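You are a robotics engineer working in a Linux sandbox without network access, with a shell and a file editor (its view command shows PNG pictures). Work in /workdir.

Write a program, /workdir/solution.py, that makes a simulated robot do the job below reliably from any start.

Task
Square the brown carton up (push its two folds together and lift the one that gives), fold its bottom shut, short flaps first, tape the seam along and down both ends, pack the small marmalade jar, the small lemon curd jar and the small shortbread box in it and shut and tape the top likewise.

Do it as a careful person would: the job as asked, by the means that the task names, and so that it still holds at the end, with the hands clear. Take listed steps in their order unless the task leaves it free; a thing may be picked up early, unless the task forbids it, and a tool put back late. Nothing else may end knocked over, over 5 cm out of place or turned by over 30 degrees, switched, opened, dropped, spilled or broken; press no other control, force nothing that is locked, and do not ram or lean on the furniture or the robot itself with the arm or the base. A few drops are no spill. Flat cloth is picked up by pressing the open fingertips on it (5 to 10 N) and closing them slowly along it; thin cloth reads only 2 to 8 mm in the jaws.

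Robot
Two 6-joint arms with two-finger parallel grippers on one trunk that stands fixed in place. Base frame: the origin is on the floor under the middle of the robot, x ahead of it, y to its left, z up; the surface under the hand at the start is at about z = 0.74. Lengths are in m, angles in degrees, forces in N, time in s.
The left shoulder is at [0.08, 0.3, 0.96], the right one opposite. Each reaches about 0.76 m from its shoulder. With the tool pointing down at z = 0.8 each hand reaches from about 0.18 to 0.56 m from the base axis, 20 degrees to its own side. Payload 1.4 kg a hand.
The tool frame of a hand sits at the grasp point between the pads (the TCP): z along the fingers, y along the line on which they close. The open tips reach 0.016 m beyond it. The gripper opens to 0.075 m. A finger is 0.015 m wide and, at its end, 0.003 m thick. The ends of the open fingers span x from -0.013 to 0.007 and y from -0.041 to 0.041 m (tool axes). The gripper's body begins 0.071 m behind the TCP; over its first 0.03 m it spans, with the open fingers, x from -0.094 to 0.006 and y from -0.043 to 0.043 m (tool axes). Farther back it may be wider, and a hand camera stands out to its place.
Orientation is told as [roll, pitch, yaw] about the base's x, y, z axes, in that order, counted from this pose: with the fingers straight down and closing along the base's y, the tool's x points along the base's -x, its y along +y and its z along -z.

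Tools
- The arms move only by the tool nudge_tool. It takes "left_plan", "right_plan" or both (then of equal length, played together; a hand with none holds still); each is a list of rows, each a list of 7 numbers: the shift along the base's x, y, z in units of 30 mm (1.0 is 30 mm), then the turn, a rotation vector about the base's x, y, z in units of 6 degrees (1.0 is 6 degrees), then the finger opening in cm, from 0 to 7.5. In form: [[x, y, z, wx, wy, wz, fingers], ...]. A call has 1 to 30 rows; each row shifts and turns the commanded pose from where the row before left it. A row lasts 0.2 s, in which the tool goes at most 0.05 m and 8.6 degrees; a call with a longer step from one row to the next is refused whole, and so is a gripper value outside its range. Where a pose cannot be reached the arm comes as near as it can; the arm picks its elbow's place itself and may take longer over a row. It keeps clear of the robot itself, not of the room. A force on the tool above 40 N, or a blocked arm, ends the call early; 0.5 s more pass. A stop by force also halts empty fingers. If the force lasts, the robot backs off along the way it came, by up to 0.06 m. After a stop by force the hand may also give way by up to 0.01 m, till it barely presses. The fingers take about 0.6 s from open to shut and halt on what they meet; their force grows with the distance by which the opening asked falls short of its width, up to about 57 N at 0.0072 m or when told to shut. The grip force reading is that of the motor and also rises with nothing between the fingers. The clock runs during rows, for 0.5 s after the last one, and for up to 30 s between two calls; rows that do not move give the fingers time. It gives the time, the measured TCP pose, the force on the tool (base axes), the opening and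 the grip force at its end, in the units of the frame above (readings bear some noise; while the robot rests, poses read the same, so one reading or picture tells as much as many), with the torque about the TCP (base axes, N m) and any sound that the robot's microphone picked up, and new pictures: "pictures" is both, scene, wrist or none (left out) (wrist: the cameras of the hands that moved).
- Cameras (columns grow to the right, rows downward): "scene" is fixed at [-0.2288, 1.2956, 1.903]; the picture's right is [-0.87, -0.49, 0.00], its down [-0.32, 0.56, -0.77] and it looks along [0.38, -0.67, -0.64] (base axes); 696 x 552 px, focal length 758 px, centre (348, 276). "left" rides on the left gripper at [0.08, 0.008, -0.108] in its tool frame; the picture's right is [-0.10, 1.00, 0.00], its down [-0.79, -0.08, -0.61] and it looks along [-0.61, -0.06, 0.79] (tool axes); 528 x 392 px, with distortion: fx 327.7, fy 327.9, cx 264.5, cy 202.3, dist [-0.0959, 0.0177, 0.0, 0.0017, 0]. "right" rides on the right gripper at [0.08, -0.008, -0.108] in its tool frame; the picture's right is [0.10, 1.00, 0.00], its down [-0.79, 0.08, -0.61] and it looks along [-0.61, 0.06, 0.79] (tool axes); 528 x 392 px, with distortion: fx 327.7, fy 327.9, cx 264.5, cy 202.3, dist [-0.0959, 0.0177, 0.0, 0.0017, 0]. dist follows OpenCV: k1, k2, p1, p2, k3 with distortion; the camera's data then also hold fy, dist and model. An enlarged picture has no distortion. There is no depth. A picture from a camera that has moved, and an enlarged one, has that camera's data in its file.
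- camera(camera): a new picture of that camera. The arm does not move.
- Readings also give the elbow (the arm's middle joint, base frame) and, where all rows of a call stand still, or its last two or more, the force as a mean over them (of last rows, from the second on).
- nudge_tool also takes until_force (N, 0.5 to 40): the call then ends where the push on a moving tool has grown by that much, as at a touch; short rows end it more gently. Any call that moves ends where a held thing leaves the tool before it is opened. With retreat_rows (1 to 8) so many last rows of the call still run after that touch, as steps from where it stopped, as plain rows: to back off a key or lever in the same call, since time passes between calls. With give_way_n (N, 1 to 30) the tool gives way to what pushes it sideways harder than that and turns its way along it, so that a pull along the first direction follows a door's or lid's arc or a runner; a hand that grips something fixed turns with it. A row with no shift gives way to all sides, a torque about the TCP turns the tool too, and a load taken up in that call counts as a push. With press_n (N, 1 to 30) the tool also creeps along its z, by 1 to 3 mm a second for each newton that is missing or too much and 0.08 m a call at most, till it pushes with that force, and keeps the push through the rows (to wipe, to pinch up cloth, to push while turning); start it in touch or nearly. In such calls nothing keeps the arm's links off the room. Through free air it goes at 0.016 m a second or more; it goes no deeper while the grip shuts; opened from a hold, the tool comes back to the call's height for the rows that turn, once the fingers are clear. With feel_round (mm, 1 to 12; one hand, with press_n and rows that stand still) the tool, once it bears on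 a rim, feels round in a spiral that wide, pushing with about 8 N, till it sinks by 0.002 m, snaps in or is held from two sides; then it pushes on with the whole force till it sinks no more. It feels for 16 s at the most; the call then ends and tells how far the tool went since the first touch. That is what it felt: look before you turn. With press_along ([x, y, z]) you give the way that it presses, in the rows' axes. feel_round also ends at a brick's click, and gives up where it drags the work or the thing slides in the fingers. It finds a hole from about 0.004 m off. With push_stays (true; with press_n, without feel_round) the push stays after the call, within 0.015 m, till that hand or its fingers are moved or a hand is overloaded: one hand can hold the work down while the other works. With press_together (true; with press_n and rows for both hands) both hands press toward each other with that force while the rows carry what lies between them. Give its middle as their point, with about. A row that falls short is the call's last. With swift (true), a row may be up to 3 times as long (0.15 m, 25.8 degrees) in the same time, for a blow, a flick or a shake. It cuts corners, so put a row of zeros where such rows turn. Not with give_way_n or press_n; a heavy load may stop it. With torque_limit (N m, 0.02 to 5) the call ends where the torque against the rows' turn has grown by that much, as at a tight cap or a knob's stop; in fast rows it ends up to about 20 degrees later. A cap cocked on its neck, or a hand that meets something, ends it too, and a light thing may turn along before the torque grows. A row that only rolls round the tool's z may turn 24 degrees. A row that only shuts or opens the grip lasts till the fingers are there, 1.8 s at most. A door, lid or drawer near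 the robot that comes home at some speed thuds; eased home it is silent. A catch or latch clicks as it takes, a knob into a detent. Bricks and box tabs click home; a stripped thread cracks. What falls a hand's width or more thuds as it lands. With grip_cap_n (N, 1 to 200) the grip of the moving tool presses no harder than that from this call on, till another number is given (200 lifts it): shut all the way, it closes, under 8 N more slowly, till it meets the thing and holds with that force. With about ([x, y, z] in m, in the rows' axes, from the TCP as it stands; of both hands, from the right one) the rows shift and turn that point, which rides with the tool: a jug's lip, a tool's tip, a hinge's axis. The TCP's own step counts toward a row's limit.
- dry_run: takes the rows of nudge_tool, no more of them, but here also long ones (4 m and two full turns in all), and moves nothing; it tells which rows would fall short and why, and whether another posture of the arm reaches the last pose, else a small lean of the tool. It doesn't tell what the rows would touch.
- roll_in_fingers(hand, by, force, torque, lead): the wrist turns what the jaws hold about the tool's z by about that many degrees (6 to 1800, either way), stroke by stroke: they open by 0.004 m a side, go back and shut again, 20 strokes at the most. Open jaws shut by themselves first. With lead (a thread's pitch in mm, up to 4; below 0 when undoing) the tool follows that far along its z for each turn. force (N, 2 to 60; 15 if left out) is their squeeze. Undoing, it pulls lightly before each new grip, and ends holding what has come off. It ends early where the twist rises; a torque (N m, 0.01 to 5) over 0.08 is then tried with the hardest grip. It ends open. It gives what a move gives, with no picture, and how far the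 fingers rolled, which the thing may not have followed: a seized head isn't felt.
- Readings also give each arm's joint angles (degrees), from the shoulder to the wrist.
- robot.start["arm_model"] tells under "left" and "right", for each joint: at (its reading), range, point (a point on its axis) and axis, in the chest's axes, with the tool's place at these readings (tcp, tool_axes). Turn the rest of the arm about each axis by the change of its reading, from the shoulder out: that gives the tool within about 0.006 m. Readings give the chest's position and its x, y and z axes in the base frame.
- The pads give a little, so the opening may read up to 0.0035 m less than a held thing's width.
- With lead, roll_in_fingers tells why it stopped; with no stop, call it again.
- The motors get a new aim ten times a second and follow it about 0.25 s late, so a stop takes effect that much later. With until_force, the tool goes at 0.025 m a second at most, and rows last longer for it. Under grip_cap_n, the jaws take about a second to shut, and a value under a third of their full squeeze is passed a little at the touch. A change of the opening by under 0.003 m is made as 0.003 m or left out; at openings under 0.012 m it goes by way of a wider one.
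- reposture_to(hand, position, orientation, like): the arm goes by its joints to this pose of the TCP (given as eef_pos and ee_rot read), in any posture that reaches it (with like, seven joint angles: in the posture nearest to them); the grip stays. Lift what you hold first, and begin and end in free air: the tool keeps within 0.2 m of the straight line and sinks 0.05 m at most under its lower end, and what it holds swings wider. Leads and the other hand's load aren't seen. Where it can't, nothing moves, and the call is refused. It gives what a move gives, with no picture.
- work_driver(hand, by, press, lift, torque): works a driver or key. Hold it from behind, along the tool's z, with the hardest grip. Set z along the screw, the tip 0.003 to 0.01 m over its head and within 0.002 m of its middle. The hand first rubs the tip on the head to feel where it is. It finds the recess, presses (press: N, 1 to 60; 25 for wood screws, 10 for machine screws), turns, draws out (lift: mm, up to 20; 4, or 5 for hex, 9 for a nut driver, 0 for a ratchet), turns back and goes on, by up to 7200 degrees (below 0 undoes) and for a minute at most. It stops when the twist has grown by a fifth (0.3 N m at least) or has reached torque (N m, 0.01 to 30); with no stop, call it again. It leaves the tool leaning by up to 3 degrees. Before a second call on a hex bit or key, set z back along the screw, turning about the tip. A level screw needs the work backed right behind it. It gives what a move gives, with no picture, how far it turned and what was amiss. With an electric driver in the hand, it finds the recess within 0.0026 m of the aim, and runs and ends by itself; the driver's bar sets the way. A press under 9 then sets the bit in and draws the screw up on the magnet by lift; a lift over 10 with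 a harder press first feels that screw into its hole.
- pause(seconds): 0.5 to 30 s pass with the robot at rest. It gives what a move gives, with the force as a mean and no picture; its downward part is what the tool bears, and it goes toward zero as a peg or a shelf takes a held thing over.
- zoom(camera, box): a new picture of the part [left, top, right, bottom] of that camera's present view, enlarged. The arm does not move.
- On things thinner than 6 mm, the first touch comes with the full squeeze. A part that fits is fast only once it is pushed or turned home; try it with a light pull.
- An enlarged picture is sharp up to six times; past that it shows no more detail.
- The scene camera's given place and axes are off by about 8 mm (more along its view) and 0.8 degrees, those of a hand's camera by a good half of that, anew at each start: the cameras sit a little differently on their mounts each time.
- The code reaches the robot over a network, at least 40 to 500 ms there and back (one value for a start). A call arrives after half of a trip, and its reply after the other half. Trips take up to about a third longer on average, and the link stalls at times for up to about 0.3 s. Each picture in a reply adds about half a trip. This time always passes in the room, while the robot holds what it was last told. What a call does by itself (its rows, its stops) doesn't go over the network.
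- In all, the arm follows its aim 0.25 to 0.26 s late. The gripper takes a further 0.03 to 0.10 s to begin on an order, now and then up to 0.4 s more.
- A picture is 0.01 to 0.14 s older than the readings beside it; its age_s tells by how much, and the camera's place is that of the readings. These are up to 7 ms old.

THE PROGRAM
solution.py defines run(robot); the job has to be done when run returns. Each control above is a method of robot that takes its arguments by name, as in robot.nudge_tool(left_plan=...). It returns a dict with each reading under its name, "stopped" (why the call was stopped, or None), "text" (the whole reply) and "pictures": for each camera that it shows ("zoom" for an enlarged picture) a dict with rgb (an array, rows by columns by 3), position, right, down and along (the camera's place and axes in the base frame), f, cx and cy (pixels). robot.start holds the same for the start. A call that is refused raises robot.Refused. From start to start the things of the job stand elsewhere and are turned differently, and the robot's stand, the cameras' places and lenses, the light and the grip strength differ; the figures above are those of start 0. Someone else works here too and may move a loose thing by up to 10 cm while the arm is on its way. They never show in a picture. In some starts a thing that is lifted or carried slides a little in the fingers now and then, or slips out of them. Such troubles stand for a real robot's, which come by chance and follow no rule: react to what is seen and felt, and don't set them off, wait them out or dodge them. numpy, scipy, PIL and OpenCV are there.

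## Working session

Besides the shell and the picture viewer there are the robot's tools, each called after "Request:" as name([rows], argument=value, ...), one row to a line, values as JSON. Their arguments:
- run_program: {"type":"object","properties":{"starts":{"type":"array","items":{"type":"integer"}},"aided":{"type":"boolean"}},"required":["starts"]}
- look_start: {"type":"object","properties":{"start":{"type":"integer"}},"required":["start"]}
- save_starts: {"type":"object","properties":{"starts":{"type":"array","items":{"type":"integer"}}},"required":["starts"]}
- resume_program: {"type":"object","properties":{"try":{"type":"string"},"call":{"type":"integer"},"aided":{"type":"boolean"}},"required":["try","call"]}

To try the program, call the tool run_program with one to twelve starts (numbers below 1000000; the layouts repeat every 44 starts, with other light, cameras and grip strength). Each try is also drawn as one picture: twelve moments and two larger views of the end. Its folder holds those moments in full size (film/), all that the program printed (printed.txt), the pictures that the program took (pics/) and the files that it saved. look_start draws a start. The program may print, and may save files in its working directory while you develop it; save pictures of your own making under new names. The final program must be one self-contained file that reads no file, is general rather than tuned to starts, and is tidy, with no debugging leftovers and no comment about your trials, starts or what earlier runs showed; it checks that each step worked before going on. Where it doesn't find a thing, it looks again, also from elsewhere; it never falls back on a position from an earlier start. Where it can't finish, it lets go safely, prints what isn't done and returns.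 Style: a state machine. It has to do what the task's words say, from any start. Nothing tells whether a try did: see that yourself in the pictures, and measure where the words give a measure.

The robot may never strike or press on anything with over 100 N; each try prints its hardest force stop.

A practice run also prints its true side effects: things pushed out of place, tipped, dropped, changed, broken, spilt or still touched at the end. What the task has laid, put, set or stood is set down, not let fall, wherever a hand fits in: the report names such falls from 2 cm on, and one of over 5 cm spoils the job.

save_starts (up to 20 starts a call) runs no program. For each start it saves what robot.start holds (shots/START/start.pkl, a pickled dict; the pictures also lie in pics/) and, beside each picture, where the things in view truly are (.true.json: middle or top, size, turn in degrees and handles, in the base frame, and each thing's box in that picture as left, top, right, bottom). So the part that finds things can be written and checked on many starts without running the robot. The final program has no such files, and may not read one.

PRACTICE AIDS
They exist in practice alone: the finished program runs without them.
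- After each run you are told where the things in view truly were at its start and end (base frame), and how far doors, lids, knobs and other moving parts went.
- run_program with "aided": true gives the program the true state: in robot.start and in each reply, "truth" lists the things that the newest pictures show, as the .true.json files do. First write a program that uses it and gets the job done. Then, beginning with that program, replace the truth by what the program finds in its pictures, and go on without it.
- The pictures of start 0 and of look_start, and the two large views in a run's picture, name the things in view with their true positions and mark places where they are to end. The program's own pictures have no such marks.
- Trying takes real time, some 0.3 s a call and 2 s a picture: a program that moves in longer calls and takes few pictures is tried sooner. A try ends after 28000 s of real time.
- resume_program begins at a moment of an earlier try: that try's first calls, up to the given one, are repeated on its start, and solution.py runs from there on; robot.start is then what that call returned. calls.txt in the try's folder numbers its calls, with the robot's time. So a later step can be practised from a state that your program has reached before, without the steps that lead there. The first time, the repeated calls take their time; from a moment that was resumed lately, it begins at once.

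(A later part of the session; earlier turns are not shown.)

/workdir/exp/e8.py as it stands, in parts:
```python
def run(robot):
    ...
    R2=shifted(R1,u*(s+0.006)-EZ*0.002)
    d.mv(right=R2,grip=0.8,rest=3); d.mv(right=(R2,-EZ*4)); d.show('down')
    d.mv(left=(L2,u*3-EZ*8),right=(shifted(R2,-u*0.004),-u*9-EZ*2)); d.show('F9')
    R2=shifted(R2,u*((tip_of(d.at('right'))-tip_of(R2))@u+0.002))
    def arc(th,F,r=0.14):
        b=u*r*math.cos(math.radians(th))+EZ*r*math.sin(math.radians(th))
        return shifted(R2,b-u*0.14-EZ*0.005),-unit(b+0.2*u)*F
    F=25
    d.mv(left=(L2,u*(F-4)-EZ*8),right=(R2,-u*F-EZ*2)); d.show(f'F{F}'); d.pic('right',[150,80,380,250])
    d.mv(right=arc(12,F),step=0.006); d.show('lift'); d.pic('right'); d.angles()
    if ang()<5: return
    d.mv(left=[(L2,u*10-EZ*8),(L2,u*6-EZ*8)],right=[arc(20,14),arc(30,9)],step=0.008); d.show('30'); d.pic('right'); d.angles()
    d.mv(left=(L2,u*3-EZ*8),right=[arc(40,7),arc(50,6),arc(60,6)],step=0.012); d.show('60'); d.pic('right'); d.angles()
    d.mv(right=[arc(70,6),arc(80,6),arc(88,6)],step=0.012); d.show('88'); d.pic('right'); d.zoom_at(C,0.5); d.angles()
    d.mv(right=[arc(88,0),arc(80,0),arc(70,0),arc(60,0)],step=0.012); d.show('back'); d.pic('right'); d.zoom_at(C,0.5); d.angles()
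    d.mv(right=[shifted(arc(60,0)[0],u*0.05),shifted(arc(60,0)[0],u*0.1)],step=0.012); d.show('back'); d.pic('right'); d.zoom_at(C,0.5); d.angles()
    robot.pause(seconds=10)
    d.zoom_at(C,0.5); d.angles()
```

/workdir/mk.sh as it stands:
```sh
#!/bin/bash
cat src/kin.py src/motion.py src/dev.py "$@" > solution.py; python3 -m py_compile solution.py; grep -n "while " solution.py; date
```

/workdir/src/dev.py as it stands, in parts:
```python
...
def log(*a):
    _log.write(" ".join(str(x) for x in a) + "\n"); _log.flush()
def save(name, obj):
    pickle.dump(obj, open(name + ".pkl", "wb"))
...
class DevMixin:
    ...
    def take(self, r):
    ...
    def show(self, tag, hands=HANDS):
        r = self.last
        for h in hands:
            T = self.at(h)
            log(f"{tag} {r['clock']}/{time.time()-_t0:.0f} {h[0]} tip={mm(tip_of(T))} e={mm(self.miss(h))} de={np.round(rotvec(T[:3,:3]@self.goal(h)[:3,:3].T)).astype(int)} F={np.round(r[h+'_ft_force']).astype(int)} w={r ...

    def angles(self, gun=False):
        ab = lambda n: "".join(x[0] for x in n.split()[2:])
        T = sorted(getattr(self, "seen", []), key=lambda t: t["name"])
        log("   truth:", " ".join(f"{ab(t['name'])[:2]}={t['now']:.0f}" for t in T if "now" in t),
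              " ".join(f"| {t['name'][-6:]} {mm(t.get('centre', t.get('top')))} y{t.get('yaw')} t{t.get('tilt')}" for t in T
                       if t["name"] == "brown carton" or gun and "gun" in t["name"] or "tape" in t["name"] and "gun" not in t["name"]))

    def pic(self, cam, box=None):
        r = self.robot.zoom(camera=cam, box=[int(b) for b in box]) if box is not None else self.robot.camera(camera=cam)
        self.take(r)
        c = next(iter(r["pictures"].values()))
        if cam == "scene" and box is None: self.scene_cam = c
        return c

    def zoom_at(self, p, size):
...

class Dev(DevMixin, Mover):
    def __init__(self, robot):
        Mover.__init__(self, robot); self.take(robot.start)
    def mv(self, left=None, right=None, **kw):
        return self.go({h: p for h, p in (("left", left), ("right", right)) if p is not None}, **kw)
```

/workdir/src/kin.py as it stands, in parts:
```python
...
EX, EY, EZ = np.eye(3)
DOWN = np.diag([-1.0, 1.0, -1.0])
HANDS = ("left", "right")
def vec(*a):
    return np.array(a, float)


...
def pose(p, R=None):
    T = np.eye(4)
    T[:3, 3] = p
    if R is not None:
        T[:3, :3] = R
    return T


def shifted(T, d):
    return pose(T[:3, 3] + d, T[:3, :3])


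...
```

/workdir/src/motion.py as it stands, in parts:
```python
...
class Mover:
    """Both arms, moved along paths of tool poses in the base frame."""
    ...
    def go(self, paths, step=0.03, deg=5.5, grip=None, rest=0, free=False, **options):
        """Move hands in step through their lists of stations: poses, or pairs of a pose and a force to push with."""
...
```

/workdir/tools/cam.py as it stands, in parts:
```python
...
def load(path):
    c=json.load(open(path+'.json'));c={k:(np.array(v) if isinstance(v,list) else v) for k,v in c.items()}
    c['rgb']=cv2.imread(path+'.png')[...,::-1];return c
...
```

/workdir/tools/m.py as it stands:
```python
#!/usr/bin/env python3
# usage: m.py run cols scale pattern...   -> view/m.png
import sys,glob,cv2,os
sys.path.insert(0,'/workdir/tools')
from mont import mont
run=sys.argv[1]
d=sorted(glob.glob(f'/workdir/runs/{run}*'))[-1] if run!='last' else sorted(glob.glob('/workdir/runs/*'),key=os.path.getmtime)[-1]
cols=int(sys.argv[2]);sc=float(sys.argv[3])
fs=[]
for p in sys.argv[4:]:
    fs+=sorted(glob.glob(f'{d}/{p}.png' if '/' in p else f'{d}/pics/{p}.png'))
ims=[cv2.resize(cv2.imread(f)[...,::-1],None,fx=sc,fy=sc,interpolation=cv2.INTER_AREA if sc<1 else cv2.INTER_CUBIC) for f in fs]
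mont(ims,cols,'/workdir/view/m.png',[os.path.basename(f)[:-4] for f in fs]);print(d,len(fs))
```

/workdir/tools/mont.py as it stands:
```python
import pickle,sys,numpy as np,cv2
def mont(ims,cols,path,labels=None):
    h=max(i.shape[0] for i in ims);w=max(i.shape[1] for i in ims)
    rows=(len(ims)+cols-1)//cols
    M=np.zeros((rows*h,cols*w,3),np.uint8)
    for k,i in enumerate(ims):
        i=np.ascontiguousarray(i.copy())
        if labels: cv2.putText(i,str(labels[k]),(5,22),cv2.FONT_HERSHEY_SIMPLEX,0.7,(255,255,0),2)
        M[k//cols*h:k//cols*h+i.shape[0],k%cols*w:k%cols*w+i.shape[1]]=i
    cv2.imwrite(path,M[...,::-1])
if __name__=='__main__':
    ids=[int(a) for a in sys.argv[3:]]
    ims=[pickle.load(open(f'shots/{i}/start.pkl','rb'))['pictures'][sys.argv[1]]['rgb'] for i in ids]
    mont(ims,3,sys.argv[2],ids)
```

Request:
run_program(starts=[17], aided=true)

```text
start 17: the program ran to its end; ended at 43 s after 27 calls; force stops 0; side effects: gr carton is still touched; picture: runs/019_start17/film.png
truly, at the start (base frame, m): brown carton middle [0.421, 0.073, 0.742], turned -95.0 degrees; small marmalade jar middle [0.397, 0.376, 0.771], turned 36.0 degrees; brown carton inside top [0.382, 0.076, 0.813], turned -95.0 degrees; small lemon curd jar middle [0.524, 0.442, 0.771], turned 104.0 degrees; small shortbread box middle [0.574, -0.13, 0.76], turned 68.0 degrees; brown carton back bottom flap middle [0.329, -0.06, 0.751], turned to 0.0 degrees (shut 90.0, open 0.0); brown carton left bottom flap middle [0.346, 0.109, 0.748], turned to 0.0 degrees (shut 90.0, open 0.0); brown carton back wall middle [0.41, -0.067, 0.751], turned to 178.0 degrees (shut 90.0, open 0.0); brown carton front bottom flap middle [0.34, 0.079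, 0.742], turned to 0.0 degrees (shut 90.0, open 0.0); brown carton left wall middle [0.424, 0.103, 0.748], turned to 2.0 degrees (shut 90.0, open 0.0); brown carton back top flap middle [0.491, -0.073, 0.751], turned to 0.0 degrees (shut 90.0, open 0.0); brown carton left top flap middle [0.501, 0.097, 0.748], turned to 0.0 degrees (shut 90.0, open 0.0); brown carton front top flap middle [0.502, 0.066, 0.742], turned to 0.0 degrees (shut 90.0, open 0.0); red tape gun middle [0.532, -0.289, 0.769], turned 3.0 degrees
truly, at the end (base frame, m): brown carton middle [0.427, 0.086, 0.742], turned -95.0 degrees; small marmalade jar middle [0.397, 0.376, 0.771], turned 36.0 degrees; brown carton inside top [0.388, 0.089, 0.813], turned -95.0 degrees; small lemon curd jar middle [0.524, 0.442, 0.771], turned 104.0 degrees; small shortbread box middle [0.574, -0.13, 0.76], turned 68.0 degrees; brown carton left wall middle [0.431, 0.131, 0.787], turned to 37.0 degrees (shut 90.0, open 0.0); brown carton left bottom flap middle [0.354, 0.138, 0.787], turned to 0.0 degrees (shut 90.0, open 0.0); brown carton left top flap middle [0.508, 0.124, 0.787], turned to 0.0 degrees (shut 90.0, open 0.0); brown carton front bottom flap middle [0.346, 0.093, 0.742], turned to 0.0 degrees (shut 90.0, open 0.0); brown carton front top flap middle [0.508, 0.078, 0.742], turned to 0.0 degrees (shut 90.0, open 0.0); brown carton right wall middle [0.413, -0.071, 0.784], turned to 37.0 degrees (shut 90.0, open 0.0); brown carton right bottom flap middle [0.336, -0.064, 0.784], turned to -0.0 degrees (shut 90.0, open 0.0); brown carton right top flap middle [0.49, -0.078, 0.784], turned to -0.0 degrees (shut 90.0, open 0.0); brown carton back wall middle [0.417, -0.026, 0.83], turned to 143.0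 degrees (shut 90.0, open 0.0); brown carton back bottom flap middle [0.336, -0.018, 0.83], turned to 0.0 degrees (shut 90.0, open 0.0); brown carton back top flap middle [0.498, -0.033, 0.83], turned to 0.0 degrees (shut 90.0, open 0.0)
truly, parts that move: brown carton back bottom flap turns from 90 (shut) to 0 (open) degrees: 0 at the start, 0 to 0 on the way, 0 at the end; brown carton left bottom flap turns from 90 (shut) to 0 (open) degrees: 0 at the start, 0 to 0 on the way, 0 at the end; brown carton back wall turns from 90 (shut) to 0 (open) degrees: 178 at the start, 89.1 to 178 on the way, 143 at the end; brown carton front bottom flap turns from 90 (shut) to 0 (open) degrees: 0 at the start, 0 to 0 on the way, 0 at the end; brown carton left wall turns from 90 (shut) to 0 (open) degrees: 2 at the start, 2 to 90.9 on the way, 37 at the end; brown carton back top flap turns from 90 (shut) to 0 (open) degrees: 0 at the start, 0 to 0 on the way, 0 at the end; brown carton left top flap turns from 90 (shut) to 0 (open) degrees: 0 at the start, 0 to 0 on the way, 0 at the end; brown carton front top flap turns from 90 (shut) to 0 (open) degrees: 0 at the start, 0 to 0 on the way, 0 at the end
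```

```bash
cd /workdir; ./L; python3 tools/m.py last 5 0.5 '0[1-9]*'
```

```text
touch 5.6/5 l tip=[438 184 743] e=[ 7 -1 11] de=[-2 -1  1] F=[-9 -1  7] w=0.0
touch 5.6/5 r tip=[ 404 -185  737] e=[6 1 5] de=[ 0 -1  0] F=[ 1 -2  8] w=0.0
set 6.9/8 l tip=[437 185 743] e=[ 6  0 -1] de=[-1 -1  1] F=[9 1 3] w=0.0
set 6.9/8 r tip=[ 396 -185  739] e=[-2  1 -3] de=[0 1 0] F=[ 6 -2 -4] w=0.0
in 8.8/10 l tip=[437 185 743] e=[ 6  1 -1] de=[-1 -1  1] F=[10  1  3] w=0.0
in 8.8/10 r tip=[ 399 -160  738] e=[ -3 -10  -4] de=[-1  1 -1] F=[-3 -8  6] w=0.0
down 11.3/13 l tip=[437 185 743] e=[ 6  1 -1] de=[-1 -1  1] F=[11  1  2] w=0.0
down 11.3/13 r tip=[ 398 -163  740] e=[-2  4  0] de=[1 0 0] F=[3 2 6] w=7.8
F9 13.0/17 l tip=[436 183 743] e=[ 5 -1  0] de=[-1 -1  1] F=[8 4 3] w=0.0
F9 13.0/17 r tip=[ 399 -155  741] e=[-1  8  1] de=[2 0 0] F=[ -2 -10   5] w=7.5
F25 14.9/20 l tip=[426 181 745] e=[-5 -4  1] de=[-2  2  1] F=[ 5 22  3] w=0.0
F25 14.9/20 r tip=[ 401 -148  742] e=[0 9 2] de=[3 0 0] F=[ -2 -25   3] w=6.5
lift 16.9/25 l tip=[426 181 745] e=[-5 -3  1] de=[-2  2  1] F=[ 7 20  4] w=0.0
lift 16.9/25 r tip=[ 403 -146  766] e=[2 8 2] de=[3 0 0] F=[ -4 -23  -3] w=6.8
   truth: bb=0 bt=0 bw=169 fb=0 ft=0 lb=0 lt=0 lw=11 rb=-0 rt=-0 rw=11 | carton [427  86 742] y-95.0 t0
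30 19.4/31 l tip=[427 185 743] e=[-4  1  0] de=[-1  1  1] F=[3 8 5] w=0.0
30 19.4/31 r tip=[ 404 -136  804] e=[ 1  3 -1] de=[1 0 0] F=[-1 -9 -3] w=7.5
   truth: bb=0 bt=0 bw=151 fb=0 ft=0 lb=0 lt=0 lw=29 rb=-0 rt=-0 rw=29 | carton [427  86 742] y-95.0 t0
60 22.2/36 l tip=[428 186 743] e=[-3  2 -1] de=[-1  1  1] F=[8 5 3] w=0.0
60 22.2/36 r tip=[409 -82 860] e=[2 5 3] de=[2 0 0] F=[ 0 -5  0] w=7.8
   truth: bb=0 bt=0 bw=119 fb=0 ft=0 lb=0 lt=0 lw=61 rb=-0 rt=-0 rw=61 | carton [427  86 742] y-95.0 t0
88 24.7/41 l tip=[428 186 743] e=[-3  2 -1] de=[-1  1  1] F=[8 6 2] w=0.0
88 24.7/41 r tip=[414 -14 879] e=[1 9 4] de=[ 2 -1  0] F=[-9 -6  2] w=8.2
   truth: bb=0 bt=0 bw=89 fb=0 ft=0 lb=0 lt=0 lw=91 rb=-0 rt=-0 rw=91 | carton [427  86 743] y-95.0 t1
back 27.9/47 l tip=[428 186 743] e=[-3  2 -1] de=[-1  1  1] F=[8 6 4] w=0.0
back 27.9/47 r tip=[408 -87 858] e=[1 1 2] de=[1 0 0] F=[10  0  1] w=8.2
   truth: bb=0 bt=0 bw=120 fb=0 ft=0 lb=0 lt=0 lw=60 rb=-0 rt=-0 rw=60 | carton [427  86 742] y-95.0 t0
back 31.1/55 l tip=[428 186 743] e=[-3  2 -1] de=[-1  1  1] F=[6 4 4] w=0.0
back 31.1/55 r tip=[ 395 -186  851] e=[-4  1 -5] de=[0 1 0] F=[ 6  1 -2] w=8.2
   truth: bb=0 bt=0 bw=143 fb=0 ft=0 lb=0 lt=0 lw=37 rb=-0 rt=-0 rw=37 | carton [427  86 742] y-95.0 t0
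   truth: bb=0 bt=0 bw=143 fb=0 ft=0 lb=0 lt=0 lw=37 rb=-0 rt=-0 rw=37 | carton [427  86 742] y-95.0 t0
/workdir/runs/019_start17 11
```

View /workdir/view/m.png

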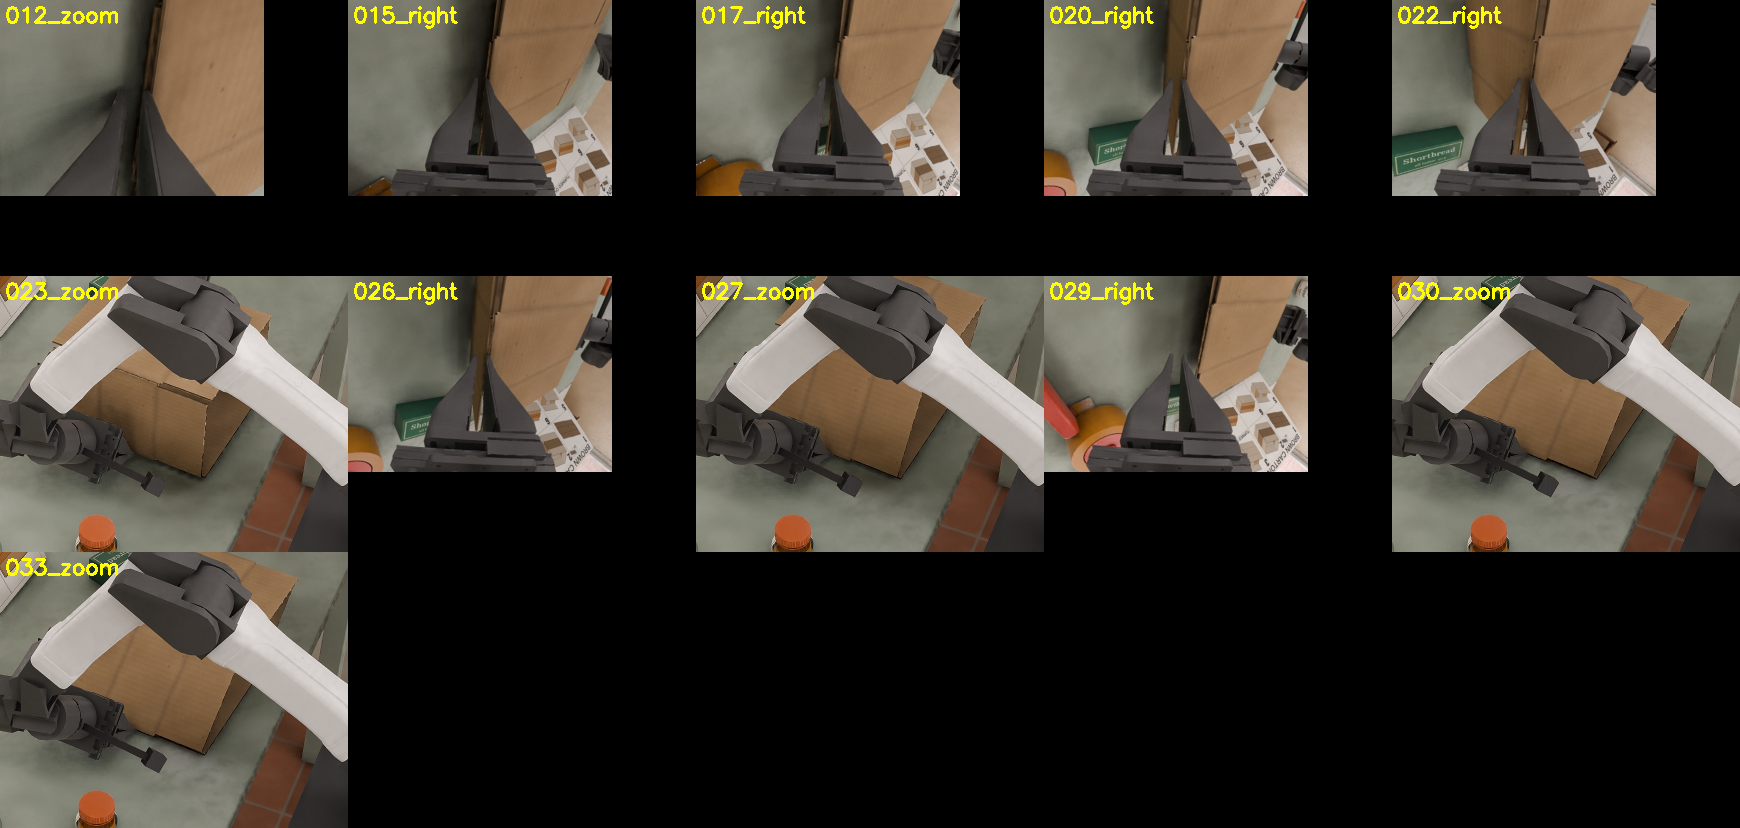

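```bash
cd /workdir; cat runs/019_start17/calls.txt | cut -c1-160; cat runs/019_start17/printed.txt; ls runs/019_start17/pics
```

```text
1 3.2 s nudge_tool
2 4.1 s nudge_tool
3 5.6 s nudge_tool
4 6.9 s nudge_tool
5 8.8 s nudge_tool
6 10.3 s nudge_tool
7 11.3 s nudge_tool
8 13.0 s nudge_tool
9 14.9 s nudge_tool
10 15.1 s zoom
11 16.9 s nudge_tool
12 17.0 s camera
13 19.4 s nudge_tool
14 19.6 s camera
15 22.2 s nudge_tool
16 22.4 s camera
17 24.7 s nudge_tool
18 24.9 s camera
19 25.1 s zoom
20 27.9 s nudge_tool
21 28.1 s camera
22 28.3 s zoom
23 31.1 s nudge_tool
24 31.2 s camera
25 31.5 s zoom
26 42.3 s pause
27 42.4 s zoom
000_left.json
000_left.png
000_right.json
000_right.png
000_scene.json
000_scene.png
012_zoom.json
012_zoom.png
015_right.json
015_right.png
017_right.json
017_right.png
020_right.json
020_right.png
022_right.json
022_right.png
023_zoom.json
023_zoom.png
026_right.json
026_right.png
027_zoom.json
027_zoom.png
029_right.json
029_right.png
030_zoom.json
030_zoom.png
033_zoom.json
033_zoom.png
```

```bash
cd /workdir; python3 - <<'EOF'
s=open('src/dev.py').read()
s=s[:s.index('class Dev(DevMixin, Mover):')]+'''class Counted:
    def __init__(self, robot):
        self._r, self.calls, self.start, self.Refused = robot, 0, robot.start, robot.Refused
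    def __getattr__(self, name):
        f = getattr(self._r, name)
        def g(**kw):
            self.calls += 1
            return f(**kw)
        return g

class Dev(DevMixin, Mover):
    def __init__(self, robot, resume=None):
        Mover.__init__(self, Counted(robot)); self.k = {}
        if resume:
            import glob
            s = pickle.load(open(sorted(glob.glob(f"/workdir/runs/{resume[0]}*/mark_{resume[1]}.pkl"))[-1], "rb"))
            for h in HANDS: self.arms[h].__dict__.update(s["arms"][h])
            self.robot.calls, self.truth, self.k, self.scene_cam = s["calls"], s["truth"], s["k"], s["scene"]
        self.take(robot.start)
    def mark(self, name):
        self.take(self.robot.pause(seconds=0.5))
        c = getattr(self, "scene_cam", None) or self.robot.start["pictures"].get("scene")
        save("mark_" + name, dict(arms={h: dict(a.__dict__) for h, a in self.arms.items()}, calls=self.robot.calls, truth=self.truth, k=self.k,
                                  scene={k: v for k, v in c.items() if k != "rgb"}))
        log("MARK", name, "call", self.robot.calls)
    def mv(self, left=None, right=None, **kw):
        return self.go({h: p for h, p in (("left", left), ("right", right)) if p is not None}, **kw)
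'''
open('src/dev.py','w').write(s)
e=open('exp/e8.py').read()
e=e[:e.index("    d.mv(right=[arc(70,6)")]
e=e.replace("d.pic('right',[150,80,380,250])","pass").replace("d.show('30'); d.pic('right'); d.angles()","").replace("d.show('60'); d.pic('right'); d.angles()","")
e+='''    dn=lambda th,F: (arc(th,0)[0],-EZ*F)
    d.mv(right=[arc(70,6),arc(80,6),dn(88,6)],step=0.012); d.show('88'); d.pic('right'); d.angles()
    d.k.update(u=u,w=w,R2=R2,L2=L2,C=C); d.mark('sq')
    d.mv(left=[shifted(L2,-u*0.02+EZ*0.02),shifted(L2,-u*0.12+EZ*0.15)]); d.show('away'); d.zoom_at(C,0.5); d.angles()
    for th in (105,120,135):
        d.mv(right=[dn(th-7,6),dn(th,6)],step=0.012); d.show(th); d.zoom_at(C,0.5); d.angles()
    d.mv(right=[dn(125,3),dn(115,2),dn(105,0),shifted(dn(95,0)[0],EZ*0.005),shifted(dn(80,0)[0],EZ*0.05)],step=0.012); d.show('back'); d.zoom_at(C,0.5); d.angles()
    d.mv(left=pose(vec(.28,.3,.96),DOWN),right=pose(vec(.28,-.3,.96),DOWN)); d.zoom_at(C,0.5); d.angles()
    d.mark('tube')
'''
open('exp/e9.py','w').write(e)
EOF
./mk.sh exp/e9.py
```

```text
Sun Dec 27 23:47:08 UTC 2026
```

Request:
run_program(starts=[17], aided=true)

```text
start 17: the program ran to its end; ended at 42 s after 29 calls; force stops 0; side effects: none; picture: runs/020_start17/film.png
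truly, at the start (base frame, m): brown carton middle [0.421, 0.073, 0.742], turned -95.0 degrees; small marmalade jar middle [0.397, 0.376, 0.771], turned 36.0 degrees; brown carton inside top [0.382, 0.076, 0.813], turned -95.0 degrees; small lemon curd jar middle [0.524, 0.442, 0.771], turned 104.0 degrees; small shortbread box middle [0.574, -0.13, 0.76], turned 68.0 degrees; brown carton back bottom flap middle [0.329, -0.06, 0.751], turned to 0.0 degrees (shut 90.0, open 0.0); brown carton left bottom flap middle [0.346, 0.109, 0.748], turned to 0.0 degrees (shut 90.0, open 0.0); brown carton back wall middle [0.41, -0.067, 0.751], turned to 178.0 degrees (shut 90.0, open 0.0); brown carton front bottom flap middle [0.34, 0.079, 0.742], turned to 0.0 degrees (shut 90.0, open 0.0); brown carton left wall middle [0.424, 0.103, 0.748], turned to 2.0 degrees (shut 90.0, open 0.0); brown carton back top flap middle [0.491, -0.073, 0.751], turned to 0.0 degrees (shut 90.0, open 0.0); brown carton left top flap middle [0.501, 0.097, 0.748], turned to 0.0 degrees (shut 90.0, open 0.0); brown carton front top flap middle [0.502, 0.066, 0.742], turned to 0.0 degrees (shut 90.0, open 0.0); red tape gun middle [0.532, -0.289, 0.769], turned 3.0 degrees
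truly, at the end (base frame, m): brown carton middle [0.425, 0.071, 0.742], turned -95.0 degrees; small marmalade jar middle [0.397, 0.376, 0.771], turned 36.0 degrees; brown carton inside top [0.386, 0.074, 0.813], turned -95.0 degrees; small lemon curd jar middle [0.524, 0.442, 0.771], turned 104.0 degrees; small shortbread box middle [0.574, -0.13, 0.76], turned 68.0 degrees; brown carton left bottom flap middle [0.355, 0.168, 0.813], turned to 0.0 degrees (shut 90.0, open 0.0); brown carton left wall middle [0.433, 0.162, 0.813], turned to 81.2 degrees (shut 90.0, open 0.0); brown carton back bottom flap middle [0.342, 0.057, 0.884], turned to 0.0 degrees (shut 90.0, open 0.0); brown carton back wall middle [0.423, 0.05, 0.884], turned to 98.8 degrees (shut 90.0, open 0.0); brown carton right bottom flap middle [0.339, -0.035, 0.812], turned to -0.0 degrees (shut 90.0, open 0.0); brown carton left top flap middle [0.51, 0.156, 0.813], turned to 0.0 degrees (shut 90.0, open 0.0); brown carton front bottom flap middle [0.344, 0.078, 0.742], turned to 0.0 degrees (shut 90.0, open 0.0); brown carton right wall middle [0.416, -0.041, 0.813], turned to 81.2 degrees (shut 90.0, open 0.0); red tape gun middle [0.532, -0.289, 0.769], turned 3.0 degrees; brown carton back top flap middle [0.504, 0.043, 0.884], turned to 0.0 degrees (shut 90.0, open 0.0); brown carton right top flap middle [0.493, -0.047, 0.812], turned to -0.0 degrees (shut 90.0, open 0.0)
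truly, parts that move: brown carton back bottom flap turns from 90 (shut) to 0 (open) degrees: 0 at the start, 0 to 0 on the way, 0 at the end; brown carton left bottom flap turns from 90 (shut) to 0 (open) degrees: 0 at the start, 0 to 0 on the way, 0 at the end; brown carton back wall turns from 90 (shut) to 0 (open) degrees: 178 at the start, 45 to 178 on the way, 98.8 at the end; brown carton front bottom flap turns from 90 (shut) to 0 (open) degrees: 0 at the start, 0 to 0 on the way, 0 at the end; brown carton left wall turns from 90 (shut) to 0 (open) degrees: 2 at the start, 2 to 135 on the way, 81.2 at the end; brown carton back top flap turns from 90 (shut) to 0 (open) degrees: 0 at the start, 0 to 0 on the way, 0 at the end; brown carton left top flap turns from 90 (shut) to 0 (open) degrees: 0 at the start, 0 to 0 on the way, 0 at the end; brown carton front top flap turns from 90 (shut) to 0 (open) degrees: 0 at the start, 0 to 0 on the way, 0 at the end
```

```bash
cd /workdir; ./L; python3 tools/m.py last 4 0.6 '0[1-9]*'
```

```text
touch 5.7/5 l tip=[430 184 742] e=[ 0 -1 10] de=[0 1 0] F=[-9  0  9] w=0.0
touch 5.7/5 r tip=[ 405 -187  737] e=[ 7 -1  5] de=[ 0 -1 -1] F=[ 0 -1  8] w=0.0
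set 6.9/7 l tip=[430 185 742] e=[-1  1 -1] de=[1 1 0] F=[9 2 4] w=0.0
set 6.9/7 r tip=[ 397 -187  738] e=[-1 -1 -3] de=[ 0  1 -1] F=[ 7 -2 -4] w=0.0
in 8.8/9 l tip=[430 185 742] e=[ 0  1 -1] de=[1 1 0] F=[10  2  4] w=0.0
in 8.8/9 r tip=[ 399 -160  738] e=[ -2 -10  -4] de=[-1  1 -1] F=[-3 -7  4] w=0.0
down 11.4/12 l tip=[430 185 742] e=[ 0  1 -1] de=[1 1 0] F=[9 2 4] w=0.0
down 11.4/12 r tip=[ 397 -164  740] e=[-3  3  0] de=[1 0 0] F=[0 3 5] w=7.8
F9 12.8/15 l tip=[429 185 742] e=[-2  1  0] de=[1 1 0] F=[5 5 6] w=0.0
F9 12.8/15 r tip=[ 400 -154  741] e=[-1  9  1] de=[2 0 0] F=[ 0 -9  5] w=7.5
F25 14.7/18 l tip=[425 182 744] e=[-6 -3  2] de=[0 2 0] F=[ 7 22  4] w=0.0
F25 14.7/18 r tip=[ 400 -147  742] e=[-1  8  2] de=[3 0 0] F=[ -1 -26   4] w=6.5
lift 16.4/21 l tip=[425 182 744] e=[-6 -3  2] de=[0 2 0] F=[ 8 21  6] w=0.0
lift 16.4/21 r tip=[ 402 -145  766] e=[0 8 2] de=[3 0 0] F=[ -3 -24  -3] w=6.8
   truth: bb=0 bt=0 bw=169 fb=0 ft=0 lb=0 lt=0 lw=11 rb=-0 rt=-0 rw=11 | carton [426  87 742] y-95.0 t0
88 23.7/35 l tip=[427 187 742] e=[-4  3  0] de=[2 1 0] F=[3 4 5] w=0.0
88 23.7/35 r tip=[413 -27 876] e=[ 0 -6  2] de=[ 0  0 -1] F=[-9 -6  7] w=8.2
   truth: bb=0 bt=0 bw=94 fb=0 ft=0 lb=0 lt=0 lw=86 rb=-0 rt=-0 rw=86 | carton [426  86 743] y-95.0 t1
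MARK sq call 16
away 27.6/42 l tip=[465 312 881] e=[ 23   7 -11] de=[ 2 -7  0] F=[-13  -5   0] w=0.0
away 27.6/42 r tip=[413 -27 876] e=[ 0 -5  2] de=[ 0  0 -1] F=[-9 -6  7] w=8.2
   truth: bb=0 bt=0 bw=95 fb=0 ft=0 lb=0 lt=0 lw=85 rb=-0 rt=-0 rw=85 | carton [426  87 742] y-95.0 t0
105 29.6/46 l tip=[461 312 879] e=[ 20   8 -13] de=[ 2 -6  0] F=[-6 -3  1] w=0.0
105 29.6/46 r tip=[418  24 873] e=[1 4 3] de=[ 1 -1  0] F=[-8 -4  7] w=8.2
   truth: bb=0 bt=0 bw=74 fb=0 ft=0 lb=0 lt=0 lw=106 rb=-0 rt=-0 rw=106 | carton [426  87 742] y-95.0 t0
120 31.3/50 l tip=[461 312 879] e=[ 20   8 -14] de=[ 2 -6  0] F=[-6 -3  1] w=0.0
120 31.3/50 r tip=[421  60 858] e=[2 6 2] de=[ 1 -1  0] F=[-8 -5  5] w=8.2
   truth: bb=0 bt=0 bw=58 fb=0 ft=0 lb=0 lt=0 lw=122 rb=-0 rt=-0 rw=122 | carton [426  87 742] y-95.0 t0
135 33.0/53 l tip=[461 312 879] e=[ 20   8 -14] de=[ 2 -6  0] F=[-6 -4  0] w=0.0
135 33.0/53 r tip=[423  82 839] e=[2 0 5] de=[1 0 0] F=[-12  -9   9] w=8.2
   truth: bb=0 bt=0 bw=45 fb=0 ft=0 lb=0 lt=0 lw=135 rb=-0 rt=-0 rw=135 | carton [427  84 742] y-95.0 t0
back 37.4/61 l tip=[461 312 879] e=[ 20   8 -14] de=[ 2 -6  0] F=[-6 -3  0] w=0.0
back 37.4/61 r tip=[411 -39 917] e=[ 0  2 -5] de=[0 0 0] F=[ 0  2 -4] w=8.2
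   truth: bb=0 bt=0 bw=99 fb=0 ft=0 lb=0 lt=0 lw=81 rb=-0 rt=-0 rw=81 | carton [425  71 742] y-95.0 t0
   truth: bb=0 bt=0 bw=99 fb=0 lb=0 lt=0 lw=81 rb=-0 rt=-0 rw=81 | carton [425  71 742] y-95.0 t0
MARK tube call 29
/workdir/runs/020_start17 8
```

View /workdir/view/m.png

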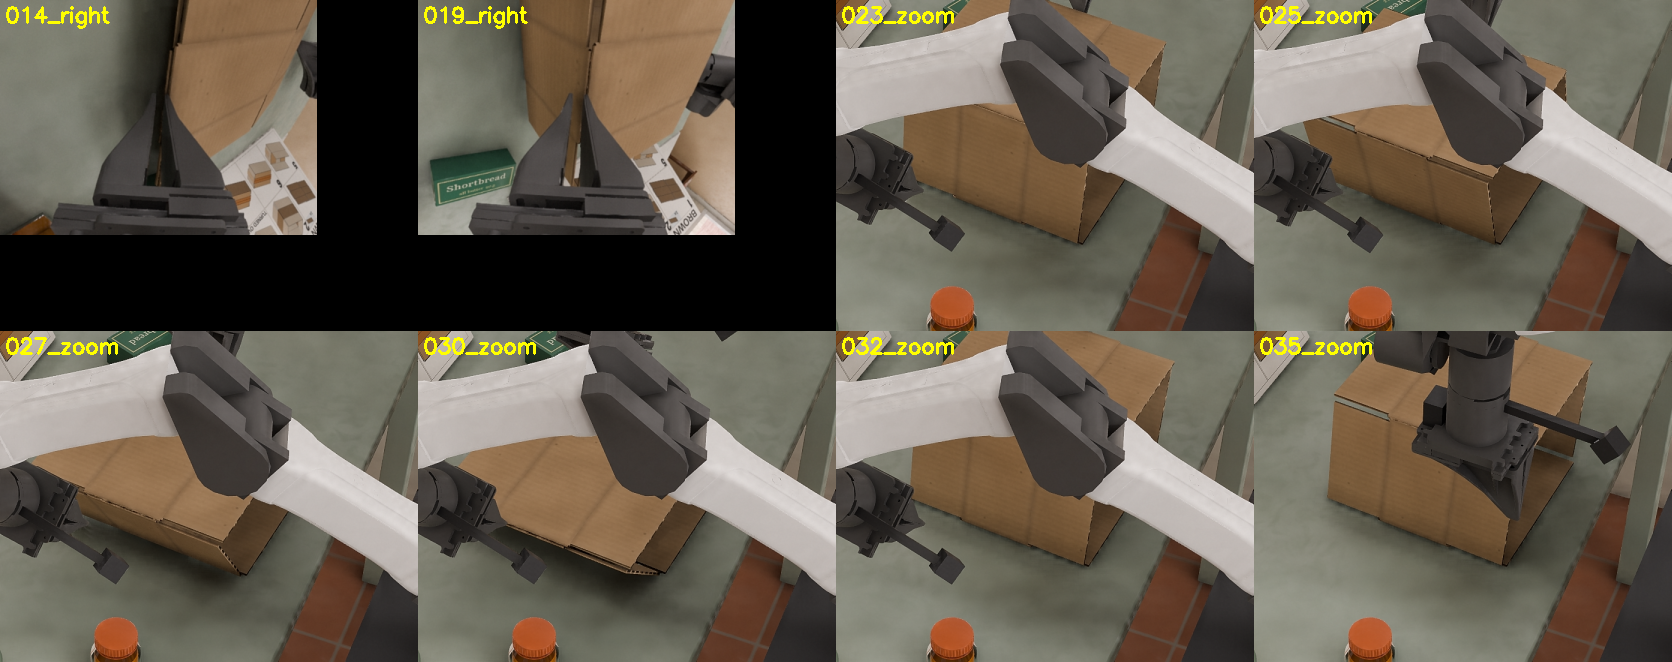

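```bash
cd /workdir
ls -t view; for r in runs/00*; do echo $r; ls $r/pics | grep png | tr '\n' ' '; echo; done
```

```text
m.png
l1.png
l0.png
b.png
a.png
runs/004_start1
000_left.png 000_right.png 000_scene.png 001_zoom.png 002_right.png 002_scene.png 003_zoom.png 004_right.png 004_scene.png 005_zoom.png 
runs/005_start1
000_left.png 000_right.png 000_scene.png 011_right.png 013_zoom.png 014_right.png 015_zoom.png 016_right.png 017_zoom.png 018_right.png 020_zoom.png 022_zoom.png 023_zoom.png 
runs/006_start42
000_left.png 000_right.png 000_scene.png 001_scene.png 002_zoom.png 003_zoom.png 004_right.png 005_right.png 007_right.png 008_zoom.png 
runs/007_start42
000_left.png 000_right.png 000_scene.png 001_right.png 002_right.png 003_right.png 005_right.png 006_zoom.png 
runs/008_start2
000_left.png 000_right.png 000_scene.png 002_zoom.png 004_zoom.png 007_zoom.png 009_zoom.png 
runs/009_start2
000_left.png 000_right.png 000_scene.png 002_left.png 002_right.png 002_scene.png 003_scene.png 004_scene.png 005_scene.png 006_scene.png 007_scene.png 008_scene.png 009_scene.png 010_scene.png 013_scene.png 
```

```bash
cd /workdir; python3 tools/m.py 005 4 0.85 '01*' '02*'; cp view/m.png view/a.png; python3 tools/m.py 004 3 0.9 '00[1-9]*'
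```

```text
/workdir/runs/005_start1 10
/workdir/runs/004_start1 7
```

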